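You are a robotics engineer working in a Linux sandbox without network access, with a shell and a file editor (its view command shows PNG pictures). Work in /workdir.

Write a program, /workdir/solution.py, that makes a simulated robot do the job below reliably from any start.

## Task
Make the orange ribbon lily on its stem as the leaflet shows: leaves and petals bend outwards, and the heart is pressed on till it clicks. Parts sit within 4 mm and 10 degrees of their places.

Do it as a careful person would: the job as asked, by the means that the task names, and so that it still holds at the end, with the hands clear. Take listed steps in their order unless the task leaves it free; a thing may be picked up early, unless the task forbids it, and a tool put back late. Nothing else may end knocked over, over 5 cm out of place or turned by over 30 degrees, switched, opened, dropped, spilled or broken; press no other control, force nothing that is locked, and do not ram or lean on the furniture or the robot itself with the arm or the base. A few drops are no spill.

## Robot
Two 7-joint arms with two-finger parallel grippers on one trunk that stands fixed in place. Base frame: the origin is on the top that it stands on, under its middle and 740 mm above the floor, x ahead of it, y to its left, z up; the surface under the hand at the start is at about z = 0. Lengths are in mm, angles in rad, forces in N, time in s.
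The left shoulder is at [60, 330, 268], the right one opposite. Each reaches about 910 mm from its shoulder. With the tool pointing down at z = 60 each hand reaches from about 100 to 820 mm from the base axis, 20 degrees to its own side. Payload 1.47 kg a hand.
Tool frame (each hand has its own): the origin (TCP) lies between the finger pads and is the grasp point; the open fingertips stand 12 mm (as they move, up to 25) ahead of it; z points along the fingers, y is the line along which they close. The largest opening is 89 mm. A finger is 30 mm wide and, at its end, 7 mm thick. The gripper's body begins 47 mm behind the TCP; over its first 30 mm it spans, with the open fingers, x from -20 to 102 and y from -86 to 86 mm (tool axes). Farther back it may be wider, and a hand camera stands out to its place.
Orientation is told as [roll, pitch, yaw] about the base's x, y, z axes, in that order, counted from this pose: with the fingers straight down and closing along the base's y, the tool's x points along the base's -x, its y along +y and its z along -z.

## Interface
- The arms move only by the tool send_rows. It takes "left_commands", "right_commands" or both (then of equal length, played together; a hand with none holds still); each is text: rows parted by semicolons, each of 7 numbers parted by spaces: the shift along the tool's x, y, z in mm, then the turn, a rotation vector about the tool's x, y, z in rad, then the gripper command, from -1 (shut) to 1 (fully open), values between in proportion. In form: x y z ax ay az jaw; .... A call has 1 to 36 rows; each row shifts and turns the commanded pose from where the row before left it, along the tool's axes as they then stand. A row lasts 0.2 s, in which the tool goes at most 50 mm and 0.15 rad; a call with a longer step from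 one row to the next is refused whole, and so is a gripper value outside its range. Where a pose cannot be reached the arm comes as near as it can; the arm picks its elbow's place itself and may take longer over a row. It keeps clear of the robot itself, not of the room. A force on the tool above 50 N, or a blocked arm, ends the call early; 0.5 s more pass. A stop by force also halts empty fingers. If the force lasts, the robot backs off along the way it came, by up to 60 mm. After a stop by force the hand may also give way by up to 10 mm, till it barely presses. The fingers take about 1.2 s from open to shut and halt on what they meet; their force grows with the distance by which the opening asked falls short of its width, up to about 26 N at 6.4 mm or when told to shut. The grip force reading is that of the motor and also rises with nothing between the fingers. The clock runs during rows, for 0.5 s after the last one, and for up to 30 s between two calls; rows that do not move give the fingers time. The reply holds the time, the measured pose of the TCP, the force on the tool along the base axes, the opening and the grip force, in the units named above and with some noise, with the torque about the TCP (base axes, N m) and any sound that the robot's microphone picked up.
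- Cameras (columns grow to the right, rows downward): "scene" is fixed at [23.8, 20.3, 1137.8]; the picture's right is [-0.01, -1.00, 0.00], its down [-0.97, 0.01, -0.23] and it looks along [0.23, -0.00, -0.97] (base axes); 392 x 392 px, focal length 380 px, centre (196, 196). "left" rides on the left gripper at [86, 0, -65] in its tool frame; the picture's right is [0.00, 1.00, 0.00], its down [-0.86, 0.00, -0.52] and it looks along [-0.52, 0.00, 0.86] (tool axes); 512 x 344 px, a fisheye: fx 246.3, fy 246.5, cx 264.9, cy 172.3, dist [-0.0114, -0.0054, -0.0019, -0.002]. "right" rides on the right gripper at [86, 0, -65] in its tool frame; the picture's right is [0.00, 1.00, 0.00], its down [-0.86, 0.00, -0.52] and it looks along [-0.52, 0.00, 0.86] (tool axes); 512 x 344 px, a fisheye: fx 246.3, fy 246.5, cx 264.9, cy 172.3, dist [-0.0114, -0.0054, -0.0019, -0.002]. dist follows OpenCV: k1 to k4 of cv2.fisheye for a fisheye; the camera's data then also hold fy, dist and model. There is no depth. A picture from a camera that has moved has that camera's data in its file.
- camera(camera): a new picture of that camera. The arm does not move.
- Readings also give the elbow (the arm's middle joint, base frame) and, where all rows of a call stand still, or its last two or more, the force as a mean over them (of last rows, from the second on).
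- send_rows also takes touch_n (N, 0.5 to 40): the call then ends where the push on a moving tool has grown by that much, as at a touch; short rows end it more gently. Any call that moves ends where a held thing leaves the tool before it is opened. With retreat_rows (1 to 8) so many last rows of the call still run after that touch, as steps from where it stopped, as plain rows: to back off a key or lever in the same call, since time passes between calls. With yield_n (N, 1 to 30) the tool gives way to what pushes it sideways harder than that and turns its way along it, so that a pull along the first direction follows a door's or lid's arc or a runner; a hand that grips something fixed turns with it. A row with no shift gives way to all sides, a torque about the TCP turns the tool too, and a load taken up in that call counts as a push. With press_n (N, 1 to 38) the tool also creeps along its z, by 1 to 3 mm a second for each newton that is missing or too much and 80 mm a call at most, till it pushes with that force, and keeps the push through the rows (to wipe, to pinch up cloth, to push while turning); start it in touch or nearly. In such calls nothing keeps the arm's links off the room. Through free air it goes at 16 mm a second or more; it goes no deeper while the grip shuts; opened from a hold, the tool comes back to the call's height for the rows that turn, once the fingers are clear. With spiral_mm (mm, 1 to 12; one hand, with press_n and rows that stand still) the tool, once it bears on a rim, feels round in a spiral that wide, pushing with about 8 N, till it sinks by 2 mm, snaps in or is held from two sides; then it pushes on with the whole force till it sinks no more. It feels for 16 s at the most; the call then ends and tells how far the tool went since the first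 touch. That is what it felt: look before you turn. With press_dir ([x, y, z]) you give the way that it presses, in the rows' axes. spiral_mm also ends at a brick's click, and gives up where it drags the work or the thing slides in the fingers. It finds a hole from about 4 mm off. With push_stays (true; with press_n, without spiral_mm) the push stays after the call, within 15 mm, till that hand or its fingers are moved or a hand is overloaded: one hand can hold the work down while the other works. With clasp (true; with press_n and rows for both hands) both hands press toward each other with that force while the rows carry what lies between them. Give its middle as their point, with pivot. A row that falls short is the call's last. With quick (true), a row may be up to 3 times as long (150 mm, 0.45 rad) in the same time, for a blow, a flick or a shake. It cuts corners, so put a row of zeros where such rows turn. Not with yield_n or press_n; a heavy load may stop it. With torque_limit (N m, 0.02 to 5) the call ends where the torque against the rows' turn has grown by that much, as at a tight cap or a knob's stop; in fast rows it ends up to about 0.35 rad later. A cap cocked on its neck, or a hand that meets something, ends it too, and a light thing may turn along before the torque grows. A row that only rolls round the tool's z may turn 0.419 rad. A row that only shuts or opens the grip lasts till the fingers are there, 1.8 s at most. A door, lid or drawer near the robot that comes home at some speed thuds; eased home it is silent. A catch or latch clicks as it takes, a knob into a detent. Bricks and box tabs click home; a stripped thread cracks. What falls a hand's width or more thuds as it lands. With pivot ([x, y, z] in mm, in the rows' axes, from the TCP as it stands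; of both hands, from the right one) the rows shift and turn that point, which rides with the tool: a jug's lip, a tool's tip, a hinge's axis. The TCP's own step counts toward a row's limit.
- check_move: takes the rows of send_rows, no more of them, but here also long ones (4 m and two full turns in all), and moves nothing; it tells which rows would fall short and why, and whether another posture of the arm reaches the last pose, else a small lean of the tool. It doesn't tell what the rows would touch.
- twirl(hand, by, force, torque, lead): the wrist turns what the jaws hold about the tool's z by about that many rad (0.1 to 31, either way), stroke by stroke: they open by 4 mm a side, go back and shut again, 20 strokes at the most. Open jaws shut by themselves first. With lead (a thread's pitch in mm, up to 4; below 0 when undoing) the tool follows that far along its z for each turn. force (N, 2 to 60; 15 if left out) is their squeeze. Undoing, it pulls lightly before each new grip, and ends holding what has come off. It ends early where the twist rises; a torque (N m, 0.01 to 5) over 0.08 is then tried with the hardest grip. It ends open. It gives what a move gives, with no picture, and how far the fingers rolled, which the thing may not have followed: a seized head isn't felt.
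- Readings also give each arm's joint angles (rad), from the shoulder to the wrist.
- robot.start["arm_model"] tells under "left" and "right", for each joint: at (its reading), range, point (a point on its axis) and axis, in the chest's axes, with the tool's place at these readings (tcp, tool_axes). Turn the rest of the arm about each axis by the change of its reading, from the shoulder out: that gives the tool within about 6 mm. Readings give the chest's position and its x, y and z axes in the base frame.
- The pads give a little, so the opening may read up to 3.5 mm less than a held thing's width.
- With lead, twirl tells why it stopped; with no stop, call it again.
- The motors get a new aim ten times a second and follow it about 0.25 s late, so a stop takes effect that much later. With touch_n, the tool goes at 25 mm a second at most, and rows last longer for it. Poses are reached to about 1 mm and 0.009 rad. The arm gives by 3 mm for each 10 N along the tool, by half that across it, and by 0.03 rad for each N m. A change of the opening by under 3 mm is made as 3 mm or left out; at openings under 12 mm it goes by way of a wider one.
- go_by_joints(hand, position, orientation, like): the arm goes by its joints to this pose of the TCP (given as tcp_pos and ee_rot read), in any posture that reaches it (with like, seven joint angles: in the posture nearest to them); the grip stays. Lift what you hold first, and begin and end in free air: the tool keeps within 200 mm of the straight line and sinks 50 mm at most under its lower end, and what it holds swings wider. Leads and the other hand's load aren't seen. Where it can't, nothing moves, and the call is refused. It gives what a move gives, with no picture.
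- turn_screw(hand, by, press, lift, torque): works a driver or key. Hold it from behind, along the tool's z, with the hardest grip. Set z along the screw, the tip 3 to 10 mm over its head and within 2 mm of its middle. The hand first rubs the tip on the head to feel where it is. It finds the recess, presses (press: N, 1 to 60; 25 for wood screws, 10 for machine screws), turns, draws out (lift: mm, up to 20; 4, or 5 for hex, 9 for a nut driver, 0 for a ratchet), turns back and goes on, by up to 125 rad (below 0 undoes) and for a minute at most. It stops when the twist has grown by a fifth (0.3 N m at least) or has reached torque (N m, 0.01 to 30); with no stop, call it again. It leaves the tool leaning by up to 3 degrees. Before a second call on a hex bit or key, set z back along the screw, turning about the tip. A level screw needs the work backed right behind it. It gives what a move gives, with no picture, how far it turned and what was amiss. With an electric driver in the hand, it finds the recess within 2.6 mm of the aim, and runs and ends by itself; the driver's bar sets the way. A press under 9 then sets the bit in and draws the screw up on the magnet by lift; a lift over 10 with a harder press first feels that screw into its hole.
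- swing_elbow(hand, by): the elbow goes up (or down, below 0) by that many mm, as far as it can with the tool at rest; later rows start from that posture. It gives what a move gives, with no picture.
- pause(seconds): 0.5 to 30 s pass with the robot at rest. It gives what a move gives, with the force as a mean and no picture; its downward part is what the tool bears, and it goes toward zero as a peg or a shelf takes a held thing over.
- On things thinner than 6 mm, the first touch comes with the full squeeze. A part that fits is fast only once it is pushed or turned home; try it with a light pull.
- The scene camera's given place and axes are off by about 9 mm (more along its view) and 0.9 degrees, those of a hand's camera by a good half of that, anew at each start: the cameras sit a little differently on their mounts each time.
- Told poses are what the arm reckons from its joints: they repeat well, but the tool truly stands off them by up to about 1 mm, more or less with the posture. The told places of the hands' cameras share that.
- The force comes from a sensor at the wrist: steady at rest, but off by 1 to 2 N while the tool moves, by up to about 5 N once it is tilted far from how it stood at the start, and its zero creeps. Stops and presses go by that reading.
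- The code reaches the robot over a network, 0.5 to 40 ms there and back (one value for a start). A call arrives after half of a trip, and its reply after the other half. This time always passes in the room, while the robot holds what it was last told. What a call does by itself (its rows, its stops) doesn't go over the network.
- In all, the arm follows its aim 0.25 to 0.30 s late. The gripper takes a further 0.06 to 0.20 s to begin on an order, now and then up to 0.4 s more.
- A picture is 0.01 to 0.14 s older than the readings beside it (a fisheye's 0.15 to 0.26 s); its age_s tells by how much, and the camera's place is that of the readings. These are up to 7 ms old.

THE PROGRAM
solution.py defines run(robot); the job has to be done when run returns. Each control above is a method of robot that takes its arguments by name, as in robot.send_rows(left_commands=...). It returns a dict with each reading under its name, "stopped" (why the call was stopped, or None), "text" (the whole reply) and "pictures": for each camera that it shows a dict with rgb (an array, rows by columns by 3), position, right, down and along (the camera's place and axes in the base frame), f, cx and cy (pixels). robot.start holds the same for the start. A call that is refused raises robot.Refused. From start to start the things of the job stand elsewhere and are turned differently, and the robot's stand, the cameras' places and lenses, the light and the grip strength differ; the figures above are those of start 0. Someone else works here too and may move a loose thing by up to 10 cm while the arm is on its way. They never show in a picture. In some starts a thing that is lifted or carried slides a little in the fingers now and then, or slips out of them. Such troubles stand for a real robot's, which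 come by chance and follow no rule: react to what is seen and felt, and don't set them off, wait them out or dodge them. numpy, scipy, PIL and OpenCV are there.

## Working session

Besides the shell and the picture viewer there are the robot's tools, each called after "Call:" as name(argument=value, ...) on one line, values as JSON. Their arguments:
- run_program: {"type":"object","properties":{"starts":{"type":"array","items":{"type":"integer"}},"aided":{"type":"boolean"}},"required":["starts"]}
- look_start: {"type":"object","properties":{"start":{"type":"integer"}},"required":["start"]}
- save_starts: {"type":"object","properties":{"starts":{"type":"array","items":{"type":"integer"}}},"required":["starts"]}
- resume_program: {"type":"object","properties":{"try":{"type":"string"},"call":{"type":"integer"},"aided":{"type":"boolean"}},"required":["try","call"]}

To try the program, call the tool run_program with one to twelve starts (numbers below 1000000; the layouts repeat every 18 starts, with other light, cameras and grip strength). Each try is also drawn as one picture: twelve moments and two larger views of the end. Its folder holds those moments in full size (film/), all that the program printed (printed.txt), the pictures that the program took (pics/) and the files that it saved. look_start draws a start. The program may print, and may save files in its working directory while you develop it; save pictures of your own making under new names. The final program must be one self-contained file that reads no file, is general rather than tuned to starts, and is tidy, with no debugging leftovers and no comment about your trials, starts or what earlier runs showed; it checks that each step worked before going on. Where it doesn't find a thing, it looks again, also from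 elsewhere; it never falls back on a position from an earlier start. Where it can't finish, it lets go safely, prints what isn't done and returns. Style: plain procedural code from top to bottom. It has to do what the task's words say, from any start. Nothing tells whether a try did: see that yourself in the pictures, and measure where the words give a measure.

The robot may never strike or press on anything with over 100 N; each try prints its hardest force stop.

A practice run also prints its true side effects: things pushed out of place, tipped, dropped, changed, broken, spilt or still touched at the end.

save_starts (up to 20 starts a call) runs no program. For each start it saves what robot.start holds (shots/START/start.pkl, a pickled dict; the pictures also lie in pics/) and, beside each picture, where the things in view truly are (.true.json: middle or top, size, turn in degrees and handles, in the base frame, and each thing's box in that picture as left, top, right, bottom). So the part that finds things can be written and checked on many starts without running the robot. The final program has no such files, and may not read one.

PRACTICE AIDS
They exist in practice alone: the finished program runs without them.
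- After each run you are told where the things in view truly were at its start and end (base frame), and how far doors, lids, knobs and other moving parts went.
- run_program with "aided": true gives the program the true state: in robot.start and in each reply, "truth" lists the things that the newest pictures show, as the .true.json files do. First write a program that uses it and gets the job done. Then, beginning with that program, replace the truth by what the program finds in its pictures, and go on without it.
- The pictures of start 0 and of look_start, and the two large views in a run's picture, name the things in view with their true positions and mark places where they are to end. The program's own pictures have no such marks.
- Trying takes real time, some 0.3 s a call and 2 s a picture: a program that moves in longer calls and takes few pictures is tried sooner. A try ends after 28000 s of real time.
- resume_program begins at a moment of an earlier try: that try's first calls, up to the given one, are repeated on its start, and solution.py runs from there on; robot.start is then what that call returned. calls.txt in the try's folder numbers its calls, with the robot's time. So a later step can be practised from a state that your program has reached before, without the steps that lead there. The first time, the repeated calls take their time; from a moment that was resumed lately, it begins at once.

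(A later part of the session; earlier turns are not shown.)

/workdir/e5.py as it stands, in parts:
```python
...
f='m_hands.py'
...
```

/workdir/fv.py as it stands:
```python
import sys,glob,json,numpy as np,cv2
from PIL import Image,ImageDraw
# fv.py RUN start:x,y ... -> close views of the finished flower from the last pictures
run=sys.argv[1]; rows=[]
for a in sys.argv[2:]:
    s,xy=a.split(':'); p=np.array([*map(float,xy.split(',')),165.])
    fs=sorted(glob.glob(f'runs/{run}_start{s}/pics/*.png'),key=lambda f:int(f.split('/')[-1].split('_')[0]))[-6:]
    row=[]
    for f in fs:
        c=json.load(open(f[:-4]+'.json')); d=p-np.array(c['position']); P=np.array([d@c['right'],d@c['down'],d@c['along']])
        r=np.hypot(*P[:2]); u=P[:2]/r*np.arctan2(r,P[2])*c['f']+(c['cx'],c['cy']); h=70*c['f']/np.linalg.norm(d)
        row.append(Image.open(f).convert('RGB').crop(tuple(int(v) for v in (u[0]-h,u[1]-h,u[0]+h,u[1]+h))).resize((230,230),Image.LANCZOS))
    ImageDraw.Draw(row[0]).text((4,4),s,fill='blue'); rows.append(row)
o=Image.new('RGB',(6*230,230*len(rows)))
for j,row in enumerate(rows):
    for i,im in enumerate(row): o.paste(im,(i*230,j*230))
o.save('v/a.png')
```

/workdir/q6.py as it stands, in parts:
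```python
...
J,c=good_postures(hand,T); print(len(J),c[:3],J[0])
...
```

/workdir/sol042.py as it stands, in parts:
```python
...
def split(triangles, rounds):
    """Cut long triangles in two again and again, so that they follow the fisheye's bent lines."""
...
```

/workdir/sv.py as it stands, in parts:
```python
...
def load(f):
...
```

View /workdir/v/a.png

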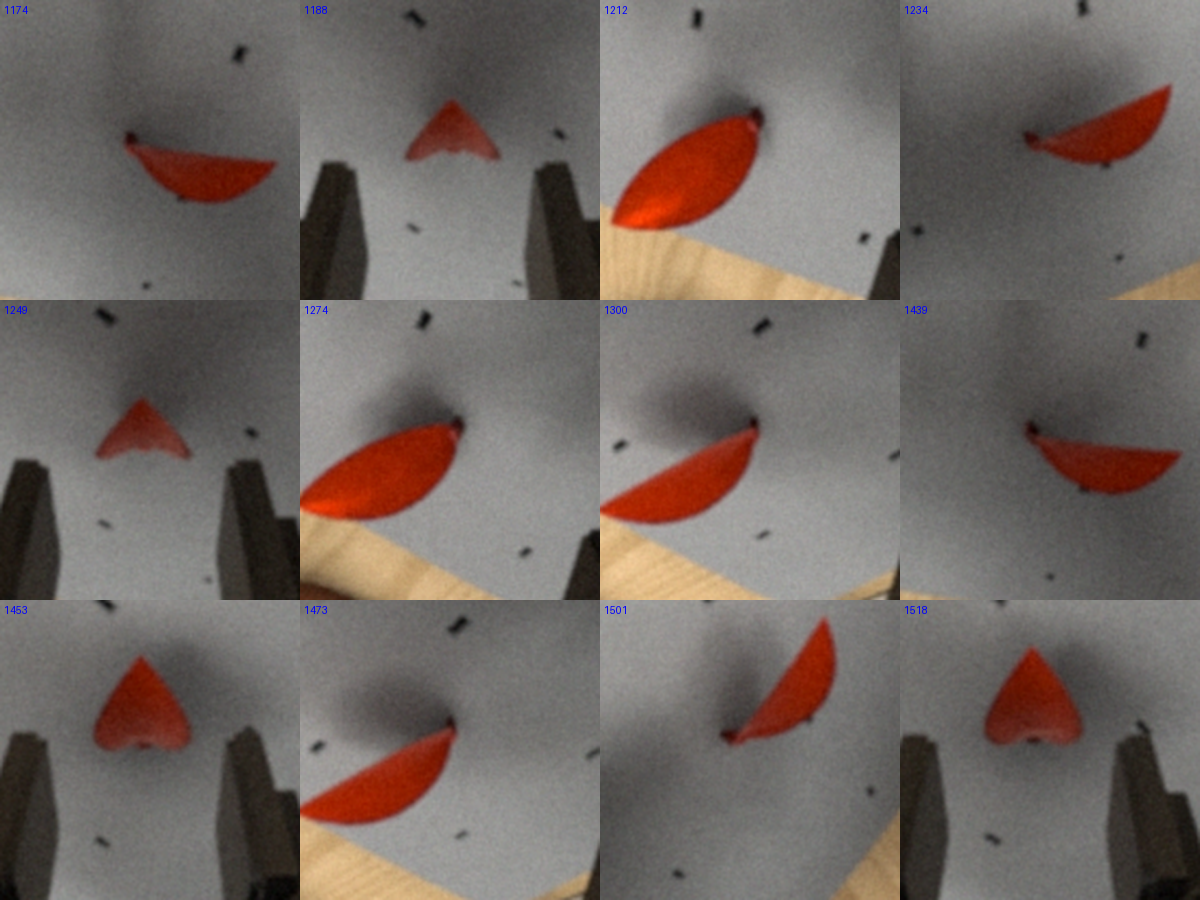

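View /workdir/v/b.png

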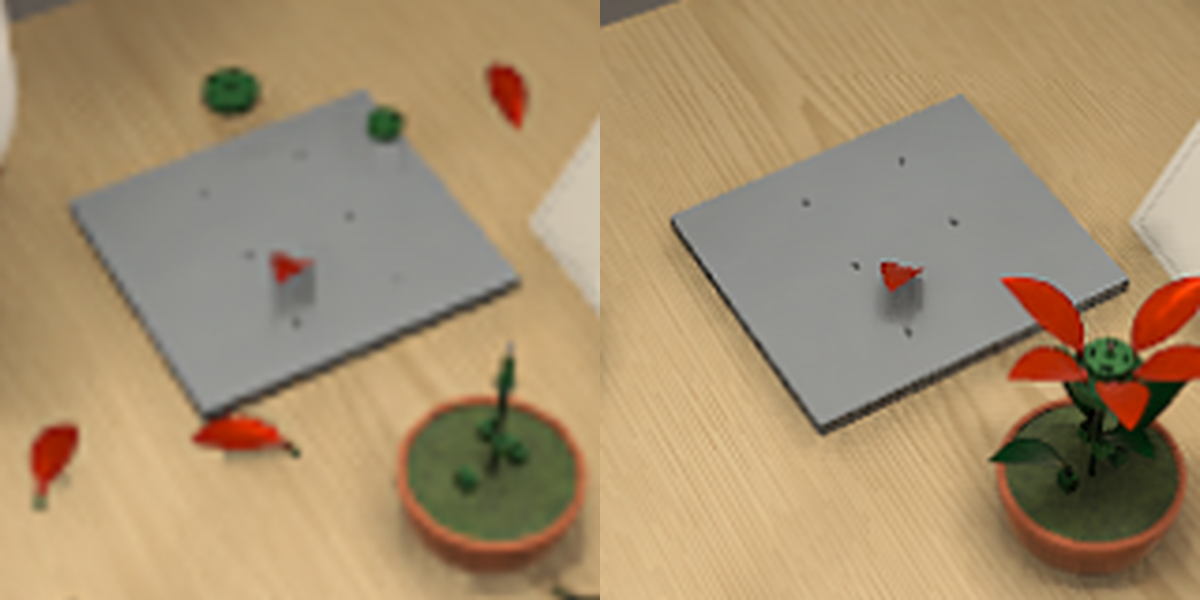

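```bash
cd /workdir && grep -v "s \(camera\|send_rows\|go_by_joints\|check_move\)$" runs/042_start68/calls.txt | head; python - <<'E'
L=[l.split() for l in open('runs/042_start68/calls.txt') if l[0].isdigit()]
s=''.join({'camera':'C','send_rows':'r','go_by_joints':'j','check_move':'?','pause':'P'}.get(l[3],'x') for l in L)
for k in range(300,900,100): print(k+1,L[k][1],s[k:k+100])
E
ls runs/042_start68/film; ls runs/042_start68/pics | grep png | sort -n | awk -F_ '$1>380 && $1<640' | tr '\n' ' '
```

```text
808 1413.8 s pause
1325 2313.0 s pause
301 532.7 jjjrrjjjrCjjjrCjrCjjr?rCrrrrrrrrrjrjjr?CrrjrCrjrCC?rrrrrrrrrrrrrrrrrrrCCjjjrrjrCjrCjrCjr?rCrrrrrrrrr
401 689.1 rjjr?CrrjjjrCjjjjrCC?rjjjrrrrrrrrrrrrrrrrrrrCCjjrrjrCjrCjrCrrjrCjrCjrCjrCjrCjrCjrCjrCjrCjrCjrCjjrCjr
501 897.7 jrCjrCjrCjrCjrC?rCjrCjrCjrCjrCjrCjrCjrrjrCjjjrCjrCjjjrrjrCjjjrCjjrCjrrjrCjrCjrC?rrCrrrrrrrrrjr?Crrjr
601 1091.8 CrjrCC?rjrrrrrrrrrrrrrrrrrrrrrrrrrrrrrrrrrrrrrrrrrrrrCCrjrCjrCjrCjjjr?rCrrrrrrrrrrjjjjrrjrCjjjrCjjrC
701 1250.3 jjr?rCrrrrrrrrrjjrjjr?CrrjrCjjrCC?jjrrrrrrrrrrrrrrrrrrrrrrrrrrrrrrrrrCCjjrrjjrCjjrCrjjjrCjjjr?rCrrrr
801 1401.8 rrrrrjjPjjr?rjjrCjjjjjrCjjjrCjjjjjr?rCrrrrrrrrrjjjr?CrrjjjjrC?rCrjjjjjrCrjjrCrjrjjr?CrrjjrCrjjjjrCC?
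00_0s.png
01_73s.png
02_166s.png
03_343s.png
04_665s.png
05_921s.png
06_1275s.png
07_1571s.png
08_2169s.png
09_2965s.png
10_3288s.png
11_3730s.png
385_left.png 390_right.png 394_right.png 395_left.png 417_right.png 418_left.png 426_right.png 429_right.png 433_right.png 438_right.png 454_right.png 462_left.png 468_left.png 469_right.png 495_left.png 496_right.png 504_left.png 507_left.png 510_left.png 516_left.png 519_left.png 522_left.png 525_left.png 528_left.png 531_left.png 534_left.png 538_left.png 541_left.png 544_left.png 547_left.png 551_left.png 556_right.png 559_right.png 562_right.png 565_right.png 569_right.png 572_right.png 575_right.png 578_right.png 581_right.png 584_right.png 587_right.png 590_right.png 597_left.png 602_left.png 605_left.png 613_right.png 618_right.png 622_right.png 629_left.png 632_left.png 635_left.png 639_left.png 
```

Call:
run_program(starts=[71,72,73,74,75,76])

```text
start 71: the program ran to its end; ended at 3056 s after 1866 calls; force stops 0; side effects: none; picture: runs/043_start71/film.png
truly, at the start (base frame, mm): flower pot middle [345.0, 52.0, 86.0], turned 97.0 degrees; long satin leaf middle [451.0, -119.0, 2.0], turned -122.0 degrees; long satin leaf middle [427.0, -221.0, 41.0], turned 0.0 degrees; short satin leaf middle [417.0, -279.0, 25.0], turned 0.0 degrees; short satin leaf middle [366.0, -405.0, 3.0], turned 97.0 degrees; large petal ring middle [465.0, 428.0, 13.0], turned 100.0 degrees; wide satin petal middle [56.0, 87.0, 1.0], turned -166.0 degrees; wide satin petal middle [347.0, 290.0, 29.0], turned 0.0 degrees; wide satin petal middle [254.0, 463.0, 1.0], turned -121.0 degrees; wide satin petal middle [219.0, 83.0, 1.0], turned -80.0 degrees; wide satin petal middle [333.0, 159.0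, 1.0], turned 176.0 degrees; wide satin petal middle [250.0, 208.0, 8.0], turned -3.0 degrees; small petal ring middle [520.0, 268.0, 7.0], turned 67.0 degrees; upright satin petal middle [181.0, -54.0, 2.0], turned -121.0 degrees; upright satin petal middle [323.0, -221.0, 38.0], turned 0.0 degrees; upright satin petal middle [323.0, -279.0, 38.0], turned 0.0 degrees
truly, at the end (base frame, mm): flower pot middle [319.0, -16.0, 86.0], turned 108.0 degrees; long satin leaf middle [303.0, 33.0, 80.0], turned 108.0 degrees; long satin leaf middle [335.0, -66.0, 80.0], turned -72.0 degrees; short satin leaf middle [291.0, -25.0, 96.0], turned -162.0 degrees; short satin leaf middle [347.0, -7.0, 96.0], turned 18.0 degrees; large petal ring middle [319.0, -16.0, 142.0], turned -71.0 degrees; wide satin petal middle [349.0, 18.0, 163.0], turned 49.0 degrees; wide satin petal middle [334.0, -59.0, 163.0], turned -71.0 degrees; wide satin petal middle [364.0, -25.0, 163.0], turned -11.0 degrees; wide satin petal middle [275.0, -7.0, 163.0], turned 169.0 degrees; wide satin petal middle [304.0, 27.0, 163.0], turned 109.0 degrees; small petal ring middle [319.0, -16.0, 155.0], turned 109.0 degrees; upright satin petal middle [339.0, -27.0, 185.0], turned -26.0 degrees; upright satin petal middle [309.0, -37.0, 185.0], turned -116.0 degrees; upright satin petal middle [330.0, 4.0, 185.0], turned 64.0 degrees; upright satin petal middle [299.0, -6.0, 185.0], turned 154.0 degrees
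The lily is finished.

start 72: the program ran to its end; ended at 2889 s after 1783 calls; force stops 0; side effects: none; picture: runs/043_start72/film.png
truly, at the start (base frame, mm): flower pot middle [292.0, 78.0, 86.0], turned -78.0 degrees; long satin leaf middle [501.0, -248.0, 2.0], turned -56.0 degrees; long satin leaf middle [377.0, -171.0, 41.0], turned 0.0 degrees; short satin leaf middle [367.0, -229.0, 25.0], turned 0.0 degrees; short satin leaf middle [300.0, -429.0, 3.0], turned 147.0 degrees; large petal ring middle [186.0, 359.0, 21.0], turned 92.0 degrees; wide satin petal middle [357.0, 496.0, 1.0], turned -154.0 degrees; wide satin petal middle [288.0, 312.0, 29.0], turned 9.0 degrees; wide satin petal middle [415.0, 270.0, 9.0], turned -157.0 degrees; wide satin petal middle [178.0, 200.0, 6.0], turned -54.0 degrees; wide satin petal middle [288.0, 188.0, 3.0], turned 157.0 degrees; wide satin petal middle [140.0, 474.0, 1.0], turned -160.0 degrees; small petal ring middle [127.0, 0.0, 7.0], turned 14.0 degrees; upright satin petal middle [82.0, -98.0, 2.0], turned -52.0 degrees; upright satin petal middle [273.0, -171.0, 38.0], turned 0.0 degrees; upright satin petal middle [273.0, -229.0, 38.0], turned 0.0 degrees
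truly, at the end (base frame, mm): flower pot middle [292.0, 77.0, 86.0], turned -78.0 degrees; long satin leaf middle [281.0, 128.0, 80.0], turned 102.0 degrees; long satin leaf middle [303.0, 26.0, 80.0], turned -78.0 degrees; short satin leaf middle [264.0, 71.0, 96.0], turned -168.0 degrees; short satin leaf middle [321.0, 84.0, 96.0], turned 12.0 degrees; large petal ring middle [292.0, 78.0, 142.0], turned -136.0 degrees; wide satin petal middle [303.0, 33.0, 163.0], turned -76.0 degrees; wide satin petal middle [336.0, 65.0, 163.0], turned -16.0 degrees; wide satin petal middle [259.0, 46.0, 163.0], turned -136.0 degrees; wide satin petal middle [325.0, 109.0, 163.0], turned 44.0 degrees; wide satin petal middle [281.0, 122.0, 163.0], turned 104.0 degrees; wide satin petal middle [249.0, 91.0, 163.0], turned 164.0 degrees; small petal ring middle [292.0, 78.0, 155.0], turned -76.0 degrees; upright satin petal middle [304.0, 97.0, 185.0], turned 59.0 degrees; upright satin petal middle [312.0, 66.0, 185.0], turned -31.0 degrees; upright satin petal middle [273.0, 89.0, 185.0], turned 149.0 degrees
The lily is finished.

start 73: the program ran to its end; ended at 5459 s after 3174 calls; force stops 0; side effects: none; picture: runs/043_start73/film.png
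truly, at the start (base frame, mm): flower pot middle [319.0, -30.0, 86.0], turned 66.0 degrees; long satin leaf middle [294.0, -159.0, 2.0], turned 37.0 degrees; long satin leaf middle [427.0, -271.0, 41.0], turned 0.0 degrees; short satin leaf middle [417.0, -329.0, 25.0], turned 0.0 degrees; short satin leaf middle [382.0, -530.0, 3.0], turned 85.0 degrees; large petal ring middle [348.0, 138.0, 21.0], turned -47.0 degrees; wide satin petal middle [169.0, 42.0, 1.0], turned -64.0 degrees; wide satin petal middle [347.0, 240.0, 30.0], turned 0.0 degrees; wide satin petal middle [562.0, 270.0, 1.0], turned 78.0 degrees; wide satin petal middle [293.0, 419.0, 1.0], turned 104.0 degrees; wide satin petal middle [111.0, 138.0, 1.0], turned 170.0 degrees; wide satin petal middle [419.0, 132.0, 8.0], turned 135.0 degrees; small petal ring middle [257.0, 332.0, 21.0], turned -180.0 degrees; upright satin petal middle [200.0, -342.0, 9.0], turned -121.0 degrees; upright satin petal middle [323.0, -271.0, 38.0], turned 0.0 degrees; upright satin petal middle [323.0, -329.0, 38.0], turned 0.0 degrees
truly, at the end (base frame, mm): flower pot middle [319.0, -30.0, 86.0], turned 66.0 degrees; long satin leaf middle [340.0, 18.0, 80.0], turned 66.0 degrees; long satin leaf middle [298.0, -78.0, 80.0], turned -114.0 degrees; short satin leaf middle [346.0, -42.0, 96.0], turned -24.0 degrees; short satin leaf middle [292.0, -18.0, 96.0], turned 156.0 degrees; large petal ring middle [319.0, -30.0, 142.0], turned 6.0 degrees; wide satin petal middle [274.0, -34.0, 163.0], turned -174.0 degrees; wide satin petal middle [293.0, 7.0, 163.0], turned 126.0 degrees; wide satin petal middle [338.0, 11.0, 163.0], turned 66.0 degrees; wide satin petal middle [346.0, -67.0, 163.0], turned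 -54.0 degrees; wide satin petal middle [301.0, -72.0, 163.0], turned -114.0 degrees; small petal ring middle [319.0, -30.0, 155.0], turned -114.0 degrees; upright satin petal middle [200.0, -342.0, 9.0], turned -121.0 degrees; upright satin petal middle [323.0, -271.0, 38.0], turned 0.0 degrees; upright satin petal middle [323.0, -329.0, 38.0], turned 0.0 degrees; upright satin petal middle [541.0, -420.0, 2.0], turned -16.0 degrees
The wide petal has slipped out of the fingers.
The wide petal has slipped out of the fingers.
Looking everything over, with 6 parts still to put on.
Looking everything over, with 6 parts still to put on.
Looking everything over, with 6 parts still to put on.
Looking everything over, with 6 parts still to put on.
Looking everything over, with 6 parts still to put on.
Looking everything over, with 6 parts still to put on.
Looking everything over, with 6 parts still to put on.
Looking everything over, with 6 parts still to put on.
Looking everything over, with 6 parts still to put on.
Looking everything over, with 6 parts still to put on.
Looking everything over, with 6 parts still to put on.
Looking everything over, with 6 parts still to put on.
Looking everything over, with 6 parts still to put on.
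Looking everything over, with 6 parts still to put on.
Not done: wide petal, upright petal, upright petal, upright petal, upright petal, heart, press the heart home, check the flower

start 74: the program ran to its end; ended at 2768 s after 1715 calls; force stops 0; side effects: none; picture: runs/043_start74/film.png
truly, at the start (base frame, mm): flower pot middle [341.0, 96.0, 86.0], turned -89.0 degrees; long satin leaf middle [182.0, -164.0, 2.0], turned -29.0 degrees; long satin leaf middle [400.0, -102.0, 41.0], turned 3.0 degrees; short satin leaf middle [392.0, -161.0, 25.0], turned 3.0 degrees; short satin leaf middle [388.0, -335.0, 3.0], turned 22.0 degrees; large petal ring middle [339.0, 542.0, 7.0], turned 48.0 degrees; wide satin petal middle [465.0, 343.0, 8.0], turned 156.0 degrees; wide satin petal middle [347.0, 390.0, 30.0], turned 0.0 degrees; wide satin petal middle [453.0, 188.0, 1.0], turned -99.0 degrees; wide satin petal middle [118.0, 477.0, 1.0], turned -148.0 degrees; wide satin petal middle [226.0, 217.0, 1.0], turned 141.0 degrees; wide satin petal middle [596.0, 353.0, 1.0], turned -18.0 degrees; small petal ring middle [232.0, 382.0, 21.0], turned -84.0 degrees; upright satin petal middle [464.0, -173.0, 9.0], turned 165.0 degrees; upright satin petal middle [295.0, -108.0, 38.0], turned 3.0 degrees; upright satin petal middle [298.0, -166.0, 38.0], turned 3.0 degrees
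truly, at the end (base frame, mm): flower pot middle [341.0, 96.0, 86.0], turned -89.0 degrees; long satin leaf middle [342.0, 44.0, 80.0], turned -89.0 degrees; long satin leaf middle [339.0, 148.0, 80.0], turned 91.0 degrees; short satin leaf middle [312.0, 95.0, 96.0], turned -179.0 degrees; short satin leaf middle [370.0, 97.0, 96.0], turned 1.0 degrees; large petal ring middle [341.0, 96.0, 142.0], turned -89.0 degrees; wide satin petal middle [301.0, 119.0, 163.0], turned 151.0 degrees; wide satin petal middle [341.0, 142.0, 163.0], turned 91.0 degrees; wide satin petal middle [380.0, 73.0, 163.0], turned -29.0 degrees; wide satin petal middle [380.0, 120.0, 163.0], turned 31.0 degrees; wide satin petal middle [341.0, 51.0, 163.0], turned -89.0 degrees; wide satin petal middle [302.0, 72.0, 163.0], turned -149.0 degrees; small petal ring middle [341.0, 96.0, 155.0], turned -90.0 degrees; upright satin petal middle [325.0, 113.0, 185.0], turned 135.0 degrees; upright satin petal middle [325.0, 80.0, 185.0], turned -135.0 degrees; upright satin petal middle [357.0, 113.0, 185.0], turned 45.0 degrees
The lily is finished.

start 75: the program ran to its end; ended at 2782 s after 1748 calls; force stops 0; side effects: none; picture: runs/043_start75/film.png
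truly, at the start (base frame, mm): flower pot middle [376.0, 28.0, 86.0], turned -93.0 degrees; long satin leaf middle [280.0, -390.0, 2.0], turned 19.0 degrees; long satin leaf middle [427.0, -171.0, 41.0], turned 0.0 degrees; short satin leaf middle [417.0, -229.0, 25.0], turned 0.0 degrees; short satin leaf middle [487.0, -16.0, 3.0], turned 97.0 degrees; large petal ring middle [424.0, 488.0, 14.0], turned 133.0 degrees; wide satin petal middle [262.0, 464.0, 8.0], turned -88.0 degrees; wide satin petal middle [307.0, 367.0, 29.0], turned -8.0 degrees; wide satin petal middle [278.0, 175.0, 1.0], turned 8.0 degrees; wide satin petal middle [462.0, 380.0, 8.0], turned 162.0 degrees; wide satin petal middle [408.0, 266.0, 9.0], turned 170.0 degrees; wide satin petal middle [232.0, 5.0, 1.0], turned 152.0 degrees; small petal ring middle [285.0, 271.0, 21.0], turned 166.0 degrees; upright satin petal middle [191.0, -268.0, 8.0], turned -22.0 degrees; upright satin petal middle [323.0, -171.0, 38.0], turned 0.0 degrees; upright satin petal middle [323.0, -229.0, 38.0], turned 0.0 degrees
truly, at the end (base frame, mm): flower pot middle [376.0, 28.0, 86.0], turned -93.0 degrees; long satin leaf middle [379.0, 80.0, 80.0], turned 87.0 degrees; long satin leaf middle [373.0, -24.0, 80.0], turned -93.0 degrees; short satin leaf middle [405.0, 26.0, 96.0], turned -3.0 degrees; short satin leaf middle [347.0, 30.0, 96.0], turned 177.0 degrees; large petal ring middle [376.0, 28.0, 142.0], turned -147.0 degrees; wide satin petal middle [337.0, 4.0, 163.0], turned -147.0 degrees; wide satin petal middle [414.0, 53.0, 163.0], turned 33.0 degrees; wide satin petal middle [373.0, 74.0, 163.0], turned 93.0 degrees; wide satin petal middle [335.0, 49.0, 163.0], turned 153.0 degrees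; wide satin petal middle [378.0, -17.0, 163.0], turned -87.0 degrees; wide satin petal middle [416.0, 7.0, 163.0], turned -27.0 degrees; small petal ring middle [376.0, 28.0, 155.0], turned 0.0 degrees; upright satin petal middle [360.0, 44.0, 185.0], turned 135.0 degrees; upright satin petal middle [392.0, 12.0, 185.0], turned -45.0 degrees; upright satin petal middle [360.0, 12.0, 185.0], turned -135.0 degrees
The large ring has slipped out of the fingers.
The lily is finished.

start 76: the program ran to its end; ended at 3014 s after 1870 calls; force stops 0; side effects: none; picture: runs/043_start76/film.png
truly, at the start (base frame, mm): flower pot middle [335.0, 201.0, 86.0], turned 160.0 degrees; long satin leaf middle [154.0, -222.0, 2.0], turned -140.0 degrees; long satin leaf middle [427.0, -21.0, 41.0], turned 0.0 degrees; short satin leaf middle [417.0, -79.0, 25.0], turned 0.0 degrees; short satin leaf middle [505.0, -74.0, 3.0], turned -44.0 degrees; large petal ring middle [343.0, 627.0, 13.0], turned -73.0 degrees; wide satin petal middle [354.0, 713.0, 1.0], turned -170.0 degrees; wide satin petal middle [348.0, 490.0, 29.0], turned 0.0 degrees; wide satin petal middle [106.0, 626.0, 1.0], turned 78.0 degrees; wide satin petal middle [237.0, 408.0, 9.0], turned -25.0 degrees; wide satin petal middle [481.0, 556.0, 8.0], turned -125.0 degrees; wide satin petal middle [439.0, 316.0, 1.0], turned -151.0 degrees; small petal ring middle [215.0, 348.0, 7.0], turned -171.0 degrees; upright satin petal middle [498.0, -42.0, 9.0], turned 178.0 degrees; upright satin petal middle [323.0, -21.0, 38.0], turned 0.0 degrees; upright satin petal middle [323.0, -79.0, 38.0], turned 0.0 degrees
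truly, at the end (base frame, mm): flower pot middle [335.0, 201.0, 86.0], turned 160.0 degrees; long satin leaf middle [384.0, 183.0, 80.0], turned -20.0 degrees; long satin leaf middle [286.0, 219.0, 80.0], turned 160.0 degrees; short satin leaf middle [345.0, 228.0, 96.0], turned 70.0 degrees; short satin leaf middle [325.0, 173.0, 96.0], turned -110.0 degrees; large petal ring middle [335.0, 201.0, 142.0], turned -140.0 degrees; wide satin petal middle [292.0, 217.0, 163.0], turned 160.0 degrees; wide satin petal middle [378.0, 185.0, 163.0], turned -20.0 degrees; wide satin petal middle [370.0, 230.0, 163.0], turned 40.0 degrees; wide satin petal middle [342.0, 156.0, 163.0], turned -80.0 degrees; wide satin petal middle [300.0, 172.0, 163.0], turned -140.0 degrees; wide satin petal middle [327.0, 246.0, 163.0], turned 100.0 degrees; small petal ring middle [335.0, 201.0, 155.0], turned 162.0 degrees; upright satin petal middle [355.0, 211.0, 185.0], turned 27.0 degrees; upright satin petal middle [344.0, 180.0, 185.0], turned -63.0 degrees; upright satin petal middle [324.0, 221.0, 185.0], turned 117.0 degrees
The lily is finished.
```

```bash
cd /workdir && python fv.py 043 71:319,-16 72:292,77 74:341,96 75:376,28 76:335,201
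```

```text
(no output)
```

View /workdir/v/a.png

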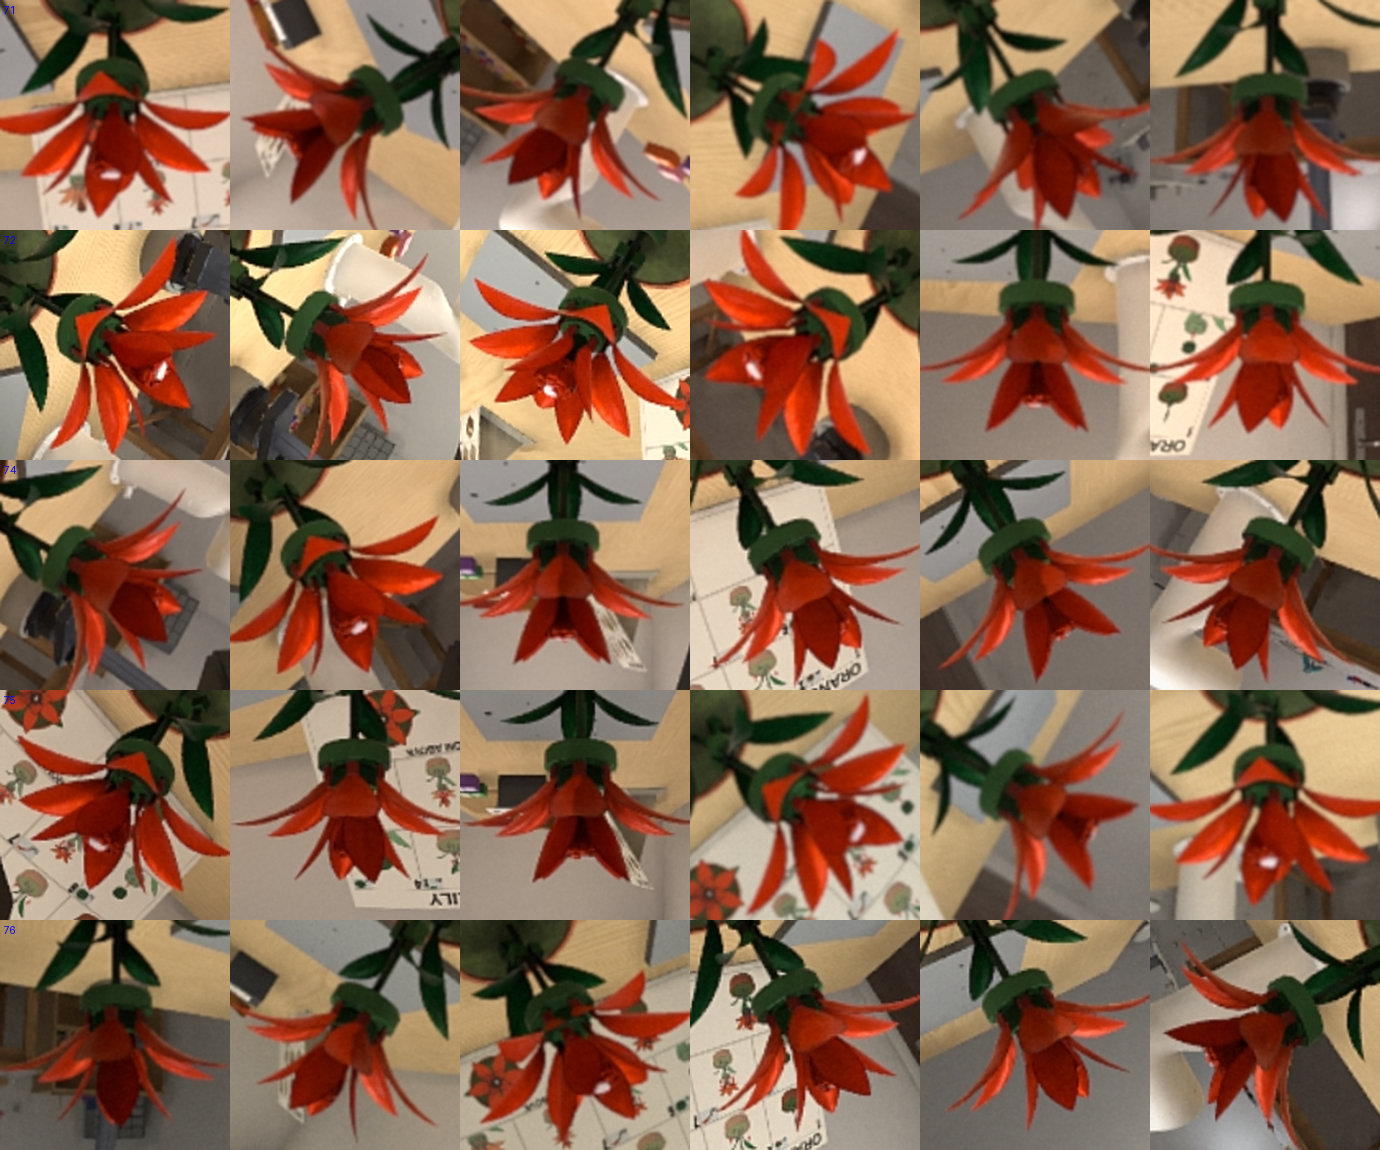

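View /workdir/runs/043_start73/film.png

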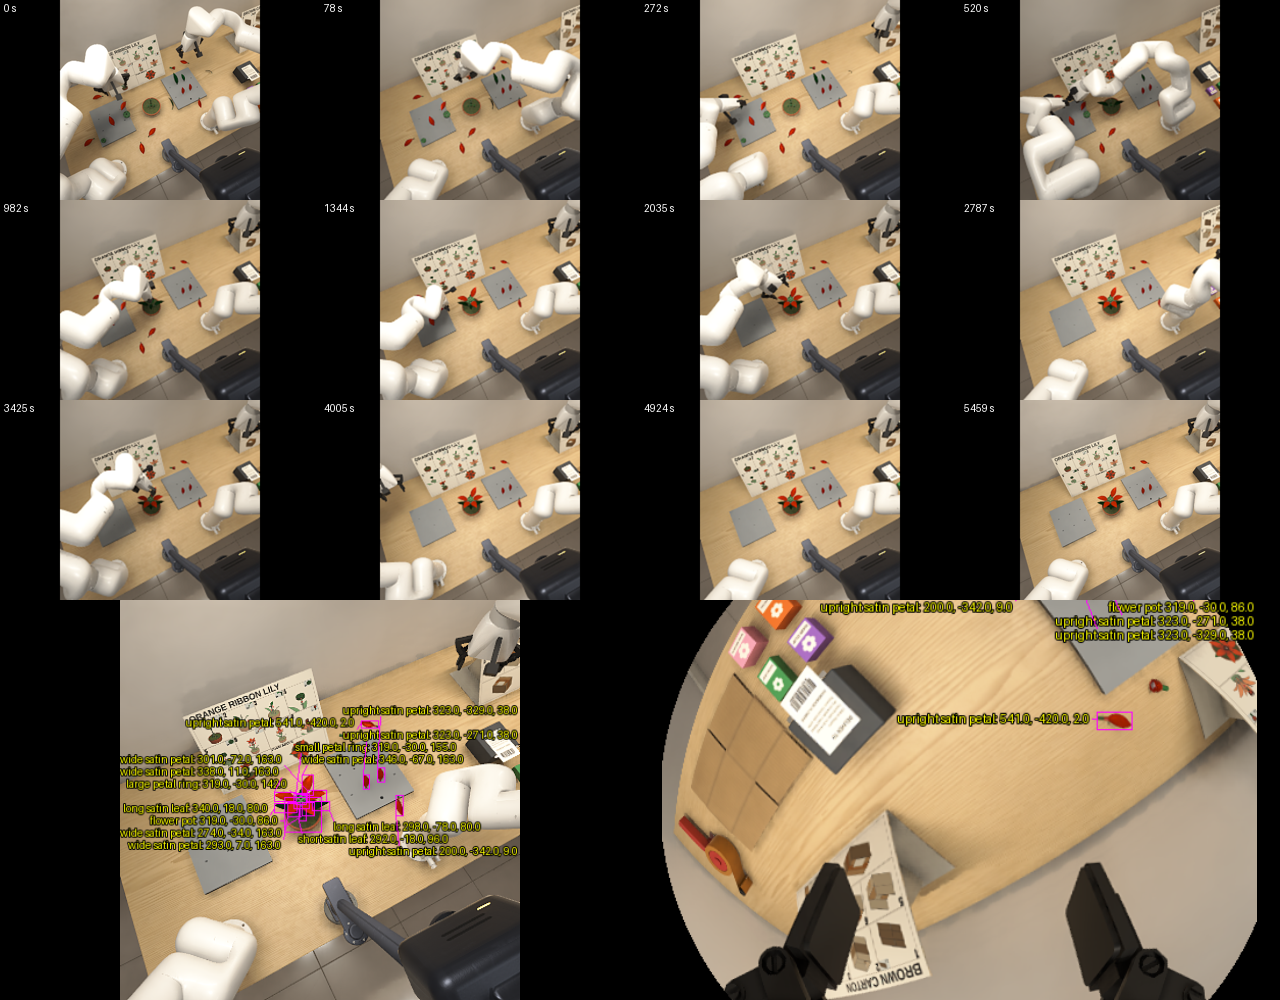

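View /workdir/runs/043_start71/film.png

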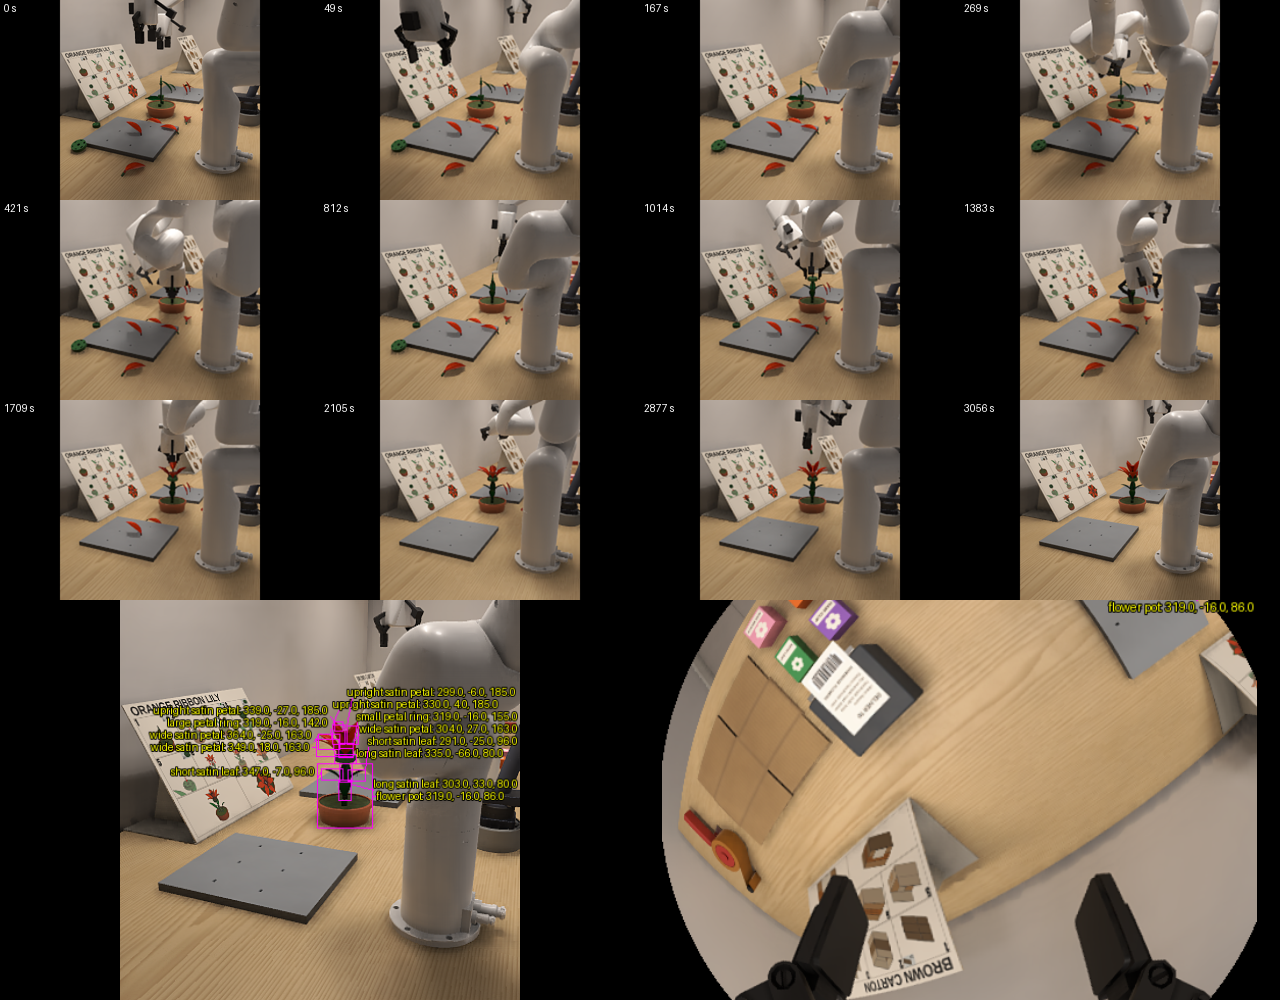

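```bash
cd /workdir && cat > cs.py <<'E'
import sys,glob,json,numpy as np
d=f'runs/{sys.argv[1]}_start{sys.argv[2]}'; a,b=int(sys.argv[3]),int(sys.argv[4])
L=[l.split() for l in open(d+'/calls.txt') if l[0].isdigit()]
print([(l[0],l[1]) for l in L if l[3]=='pause'])
s=''.join({'camera':'C','send_rows':'r','go_by_joints':'j','check_move':'?','pause':'P'}.get(l[3],'x') for l in L)
for k in range(a,b,100): print(k+1,L[k][1],s[k:k+100])
P=sorted(glob.glob(d+'/pics/*.json'),key=lambda f:int(f.split('/')[-1].split('_')[0])); P=[p for p in P if not p.split('/')[-1].startswith('000')]
C=[l for l in L if l[3]=='camera']; print(len(P),len(C))
for p,l in zip(P,C):
    if a<=int(l[0])<=b: c=json.load(open(p)); print(l[0],l[1],p.split('/')[-1],np.round(c['position']).astype(int),np.round(c['along'],1))
E
python cs.py 043 73 1080 1300 | head -60; python cs.py 043 71 130 260 | tail -24
```

```text
[('965', '1494.2'), ('1143', '1801.2')]
1081 1705.8 jjjjr?rCrrrrrrrrrrjjjjjjjrrjrCjjrCjrCrjjjr?rCrrrrrrrrrjjjjrjjjPjjjr?rrrjrCjrCjrCjrCjrCjrCjrCjrCjrCjr
1181 1868.8 CjrCjrCjrjrCjjrCjrCjrCjrCjrCjrCjrCjrCjrCjrCjrCjjjrrjjrCjjrCjjrCjrrjjrCjjrCjjjrCjjjrrjjrCjrCjrCrjrCjj
1281 2047.0 rrjrCjjjrCjrCrjrCrrjjjrjrCjrCjrCjrCjrCjrCjrCjrCjrCjrCjrC?rCjrjrCjjjrCjrCjrCjrC?rCjrCjrCjrCjrCjrCjjrC
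666 666
1088 1714.4 1153_right.json [510 -74 136] [-0.6 -0.  -0.8]
1110 1750.4 1179_left.json [359 176 361] [ 0.5 -0.9 -0. ]
1114 1754.6 1183_left.json [533 166 422] [-0.5 -0.8 -0.4]
1117 1758.8 1186_left.json [580  54 478] [-0.7 -0.2 -0.6]
1125 1772.1 1194_left.json [300 118 345] [ 0.8 -0.6  0.1]
1154 1823.3 1225_left.json [271  98 366] [ 0.7 -0.1 -0.7]
1157 1829.1 1228_left.json [478  85 397] [-0.4 -0.1 -0.9]
1160 1834.8 1232_left.json [170 122 410] [ 0.2  0.  -1. ]
1163 1841.7 1235_left.json [285 329 395] [ 0.  -0.4 -0.9]
1166 1847.9 1238_left.json [420 148 395] [ 0.2  0.3 -0.9]
1169 1851.2 1241_left.json [331 294 410] [ 0.2 -0.  -1. ]
1172 1855.2 1244_left.json [407 325 412] [-0.1  0.1 -1. ]
1175 1858.4 1247_left.json [299 342 390] [-0.   0.4 -0.9]
1178 1865.5 1250_left.json [339 604 401] [ 0.3  0.1 -1. ]
1181 1868.8 1253_left.json [290 667 383] [ 0.2 -0.5 -0.9]
1184 1873.3 1256_left.json [420 568 396] [-0.4  0.  -0.9]
1187 1877.1 1259_left.json [160 621 414] [ 0.   0.1 -1. ]
1192 1883.9 1264_right.json [351 -65 375] [ 0.6 -0.  -0.8]
1196 1889.6 1268_right.json [465 -37 394] [-0.4 -0.1 -0.9]
1199 1894.6 1271_right.json [191 -86 414] [ 0.1 -0.  -1. ]
1202 1901.6 1274_right.json [ 294 -353  388] [ 0.1  0.5 -0.9]
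1205 1908.0 1277_right.json [ 308 -138  375] [ 0.4 -0.4 -0.8]
1208 1911.3 1280_right.json [ 319 -296  411] [ 0.2  0.  -1. ]
1211 1915.8 1283_right.json [ 470 -303  407] [-0.2 -0.1 -1. ]
1214 1920.2 1286_right.json [ 326 -410  404] [ 0.1 -0.2 -1. ]
1217 1927.7 1289_right.json [ 291 -568  410] [ 0.2  0.  -1. ]
1220 1931.6 1293_right.json [ 348 -713  382] [ 0.   0.5 -0.8]
1223 1936.3 1296_right.json [ 371 -614  401] [-0.2 -0.2 -0.9]
1226 1939.7 1299_right.json [ 180 -559  412] [ 0.1 -0.1 -1. ]
1235 1966.8 1308_left.json [192 181 190] [ 0.5 -0.8 -0.3]
1239 1973.6 1312_left.json [438 182 190] [-0.5 -0.8 -0.3]
1243 1978.3 1316_left.json [553  31 192] [-0.9 -0.3 -0.3]
1250 1992.4 1323_right.json [ 442 -242  194] [-0.5  0.8 -0.3]
1254 1998.4 1327_right.json [ 216 -212  277] [ 0.4  0.7 -0.6]
1259 2006.0 1332_right.json [109 -35 275] [ 0.8 -0.  -0.6]
1268 2024.4 1341_left.json [196   3 303] [ 0.7 -0.2 -0.7]
1271 2031.9 1344_left.json [319  98 303] [-0.  -0.7 -0.7]
1274 2036.5 1348_left.json [447  42 280] [-0.7 -0.4 -0.6]
1278 2041.0 1352_left.json [391 -74 335] [-0.4  0.2 -0.9]
1285 2051.6 1359_right.json [210 -97 306] [ 0.6  0.3 -0.7]
1290 2061.8 1364_right.json [ 323 -159  306] [ 0.   0.7 -0.7]
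1293 2065.8 1367_right.json [ 449 -101  284] [-0.7  0.4 -0.6]
1297 2070.1 1371_right.json [391  15 340] [-0.4 -0.2 -0.9]
[]
131 255.7 jr?rCrrrrrrrrrjjrrjjjjjjjjjr?CrrjjjjrCjjjjjrCCrjrCjjjrCCrr?rCjrCjrCrjjrCrjjrjjr?CrrjjjrCrjjjjrCC?rrr
231 411.7 rrrrrrrrrrrrrrrrrCCrjjjjjrrjrCjrCjrCjr?rCrrrrrrrrrrjr?CrrjjjjjrCrjjjjjrCC?rjjrrrrrrrrrrrrrrrrrrrCCrj
249 249
135 259.3 162_left.json [370  48 224] [ 0.4 -0.8 -0.5]
160 299.9 195_left.json [320 227 194] [ 0.1 -0.9 -0.4]
168 316.6 204_right.json [198  -8 190] [ 0.7  0.4 -0.6]
175 327.4 212_right.json [476 -55 146] [-0.7  0.7 -0.3]
176 327.4 213_left.json [320 228 135] [ 0.1 -0.9 -0.4]
180 333.3 217_right.json [506  76 192] [-0.8 -0.  -0.6]
185 339.9 223_right.json [379   3 258] [-0.2  0.4 -0.9]
186 339.9 224_left.json [320 228 135] [ 0.1 -0.9 -0.4]
191 347.6 229_right.json [507 -43 328] [-0.5  0.3 -0.8]
194 352.7 232_right.json [ 248 -110  328] [ 0.3  0.5 -0.8]
197 359.8 236_right.json [159  97 327] [ 0.6 -0.1 -0.8]
202 366.3 241_right.json [399 147 367] [-0.2 -0.3 -0.9]
211 381.4 251_left.json [260 151 196] [ 0.3 -0.9 -0.4]
218 395.3 258_right.json [166 -77 192] [ 0.7  0.4 -0.6]
225 405.9 266_right.json [ 446 -124  145] [-0.7  0.7 -0.3]
226 405.9 267_left.json [260 151 136] [ 0.3 -0.9 -0.4]
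248 432.7 290_right.json [ 446 -124  145] [-0.7  0.7 -0.3]
249 432.8 291_left.json [257 166 142] [ 0.3 -0.9 -0.4]
260 454.8 303_right.json [ 521 -156  177] [-0.6 -0.4 -0.7]
```

```bash
cd /workdir && cat > mo.py <<'E'
import sys,glob
from PIL import Image,ImageDraw
d=f'runs/{sys.argv[1]}_start{sys.argv[2]}'; ns=sys.argv[3:]
o=Image.new('RGB',(512*3,344*((len(ns)+2)//3)))
for i,n in enumerate(ns):
    im=Image.open(glob.glob(f'{d}/pics/{int(n):03d}_*.png')[0]).convert('RGB'); ImageDraw.Draw(im).text((4,4),n,fill='yellow'); o.paste(im,(i%3*512,i//3*344))
o.save('v/a.png')
E
python mo.py 043 71 162 195 204 212 213 217; cp v/a.png v/b.png; python mo.py 043 73 1186 1194 1225 1241 1250 1259 1264 1277 1280
```

```text
(no output)
```

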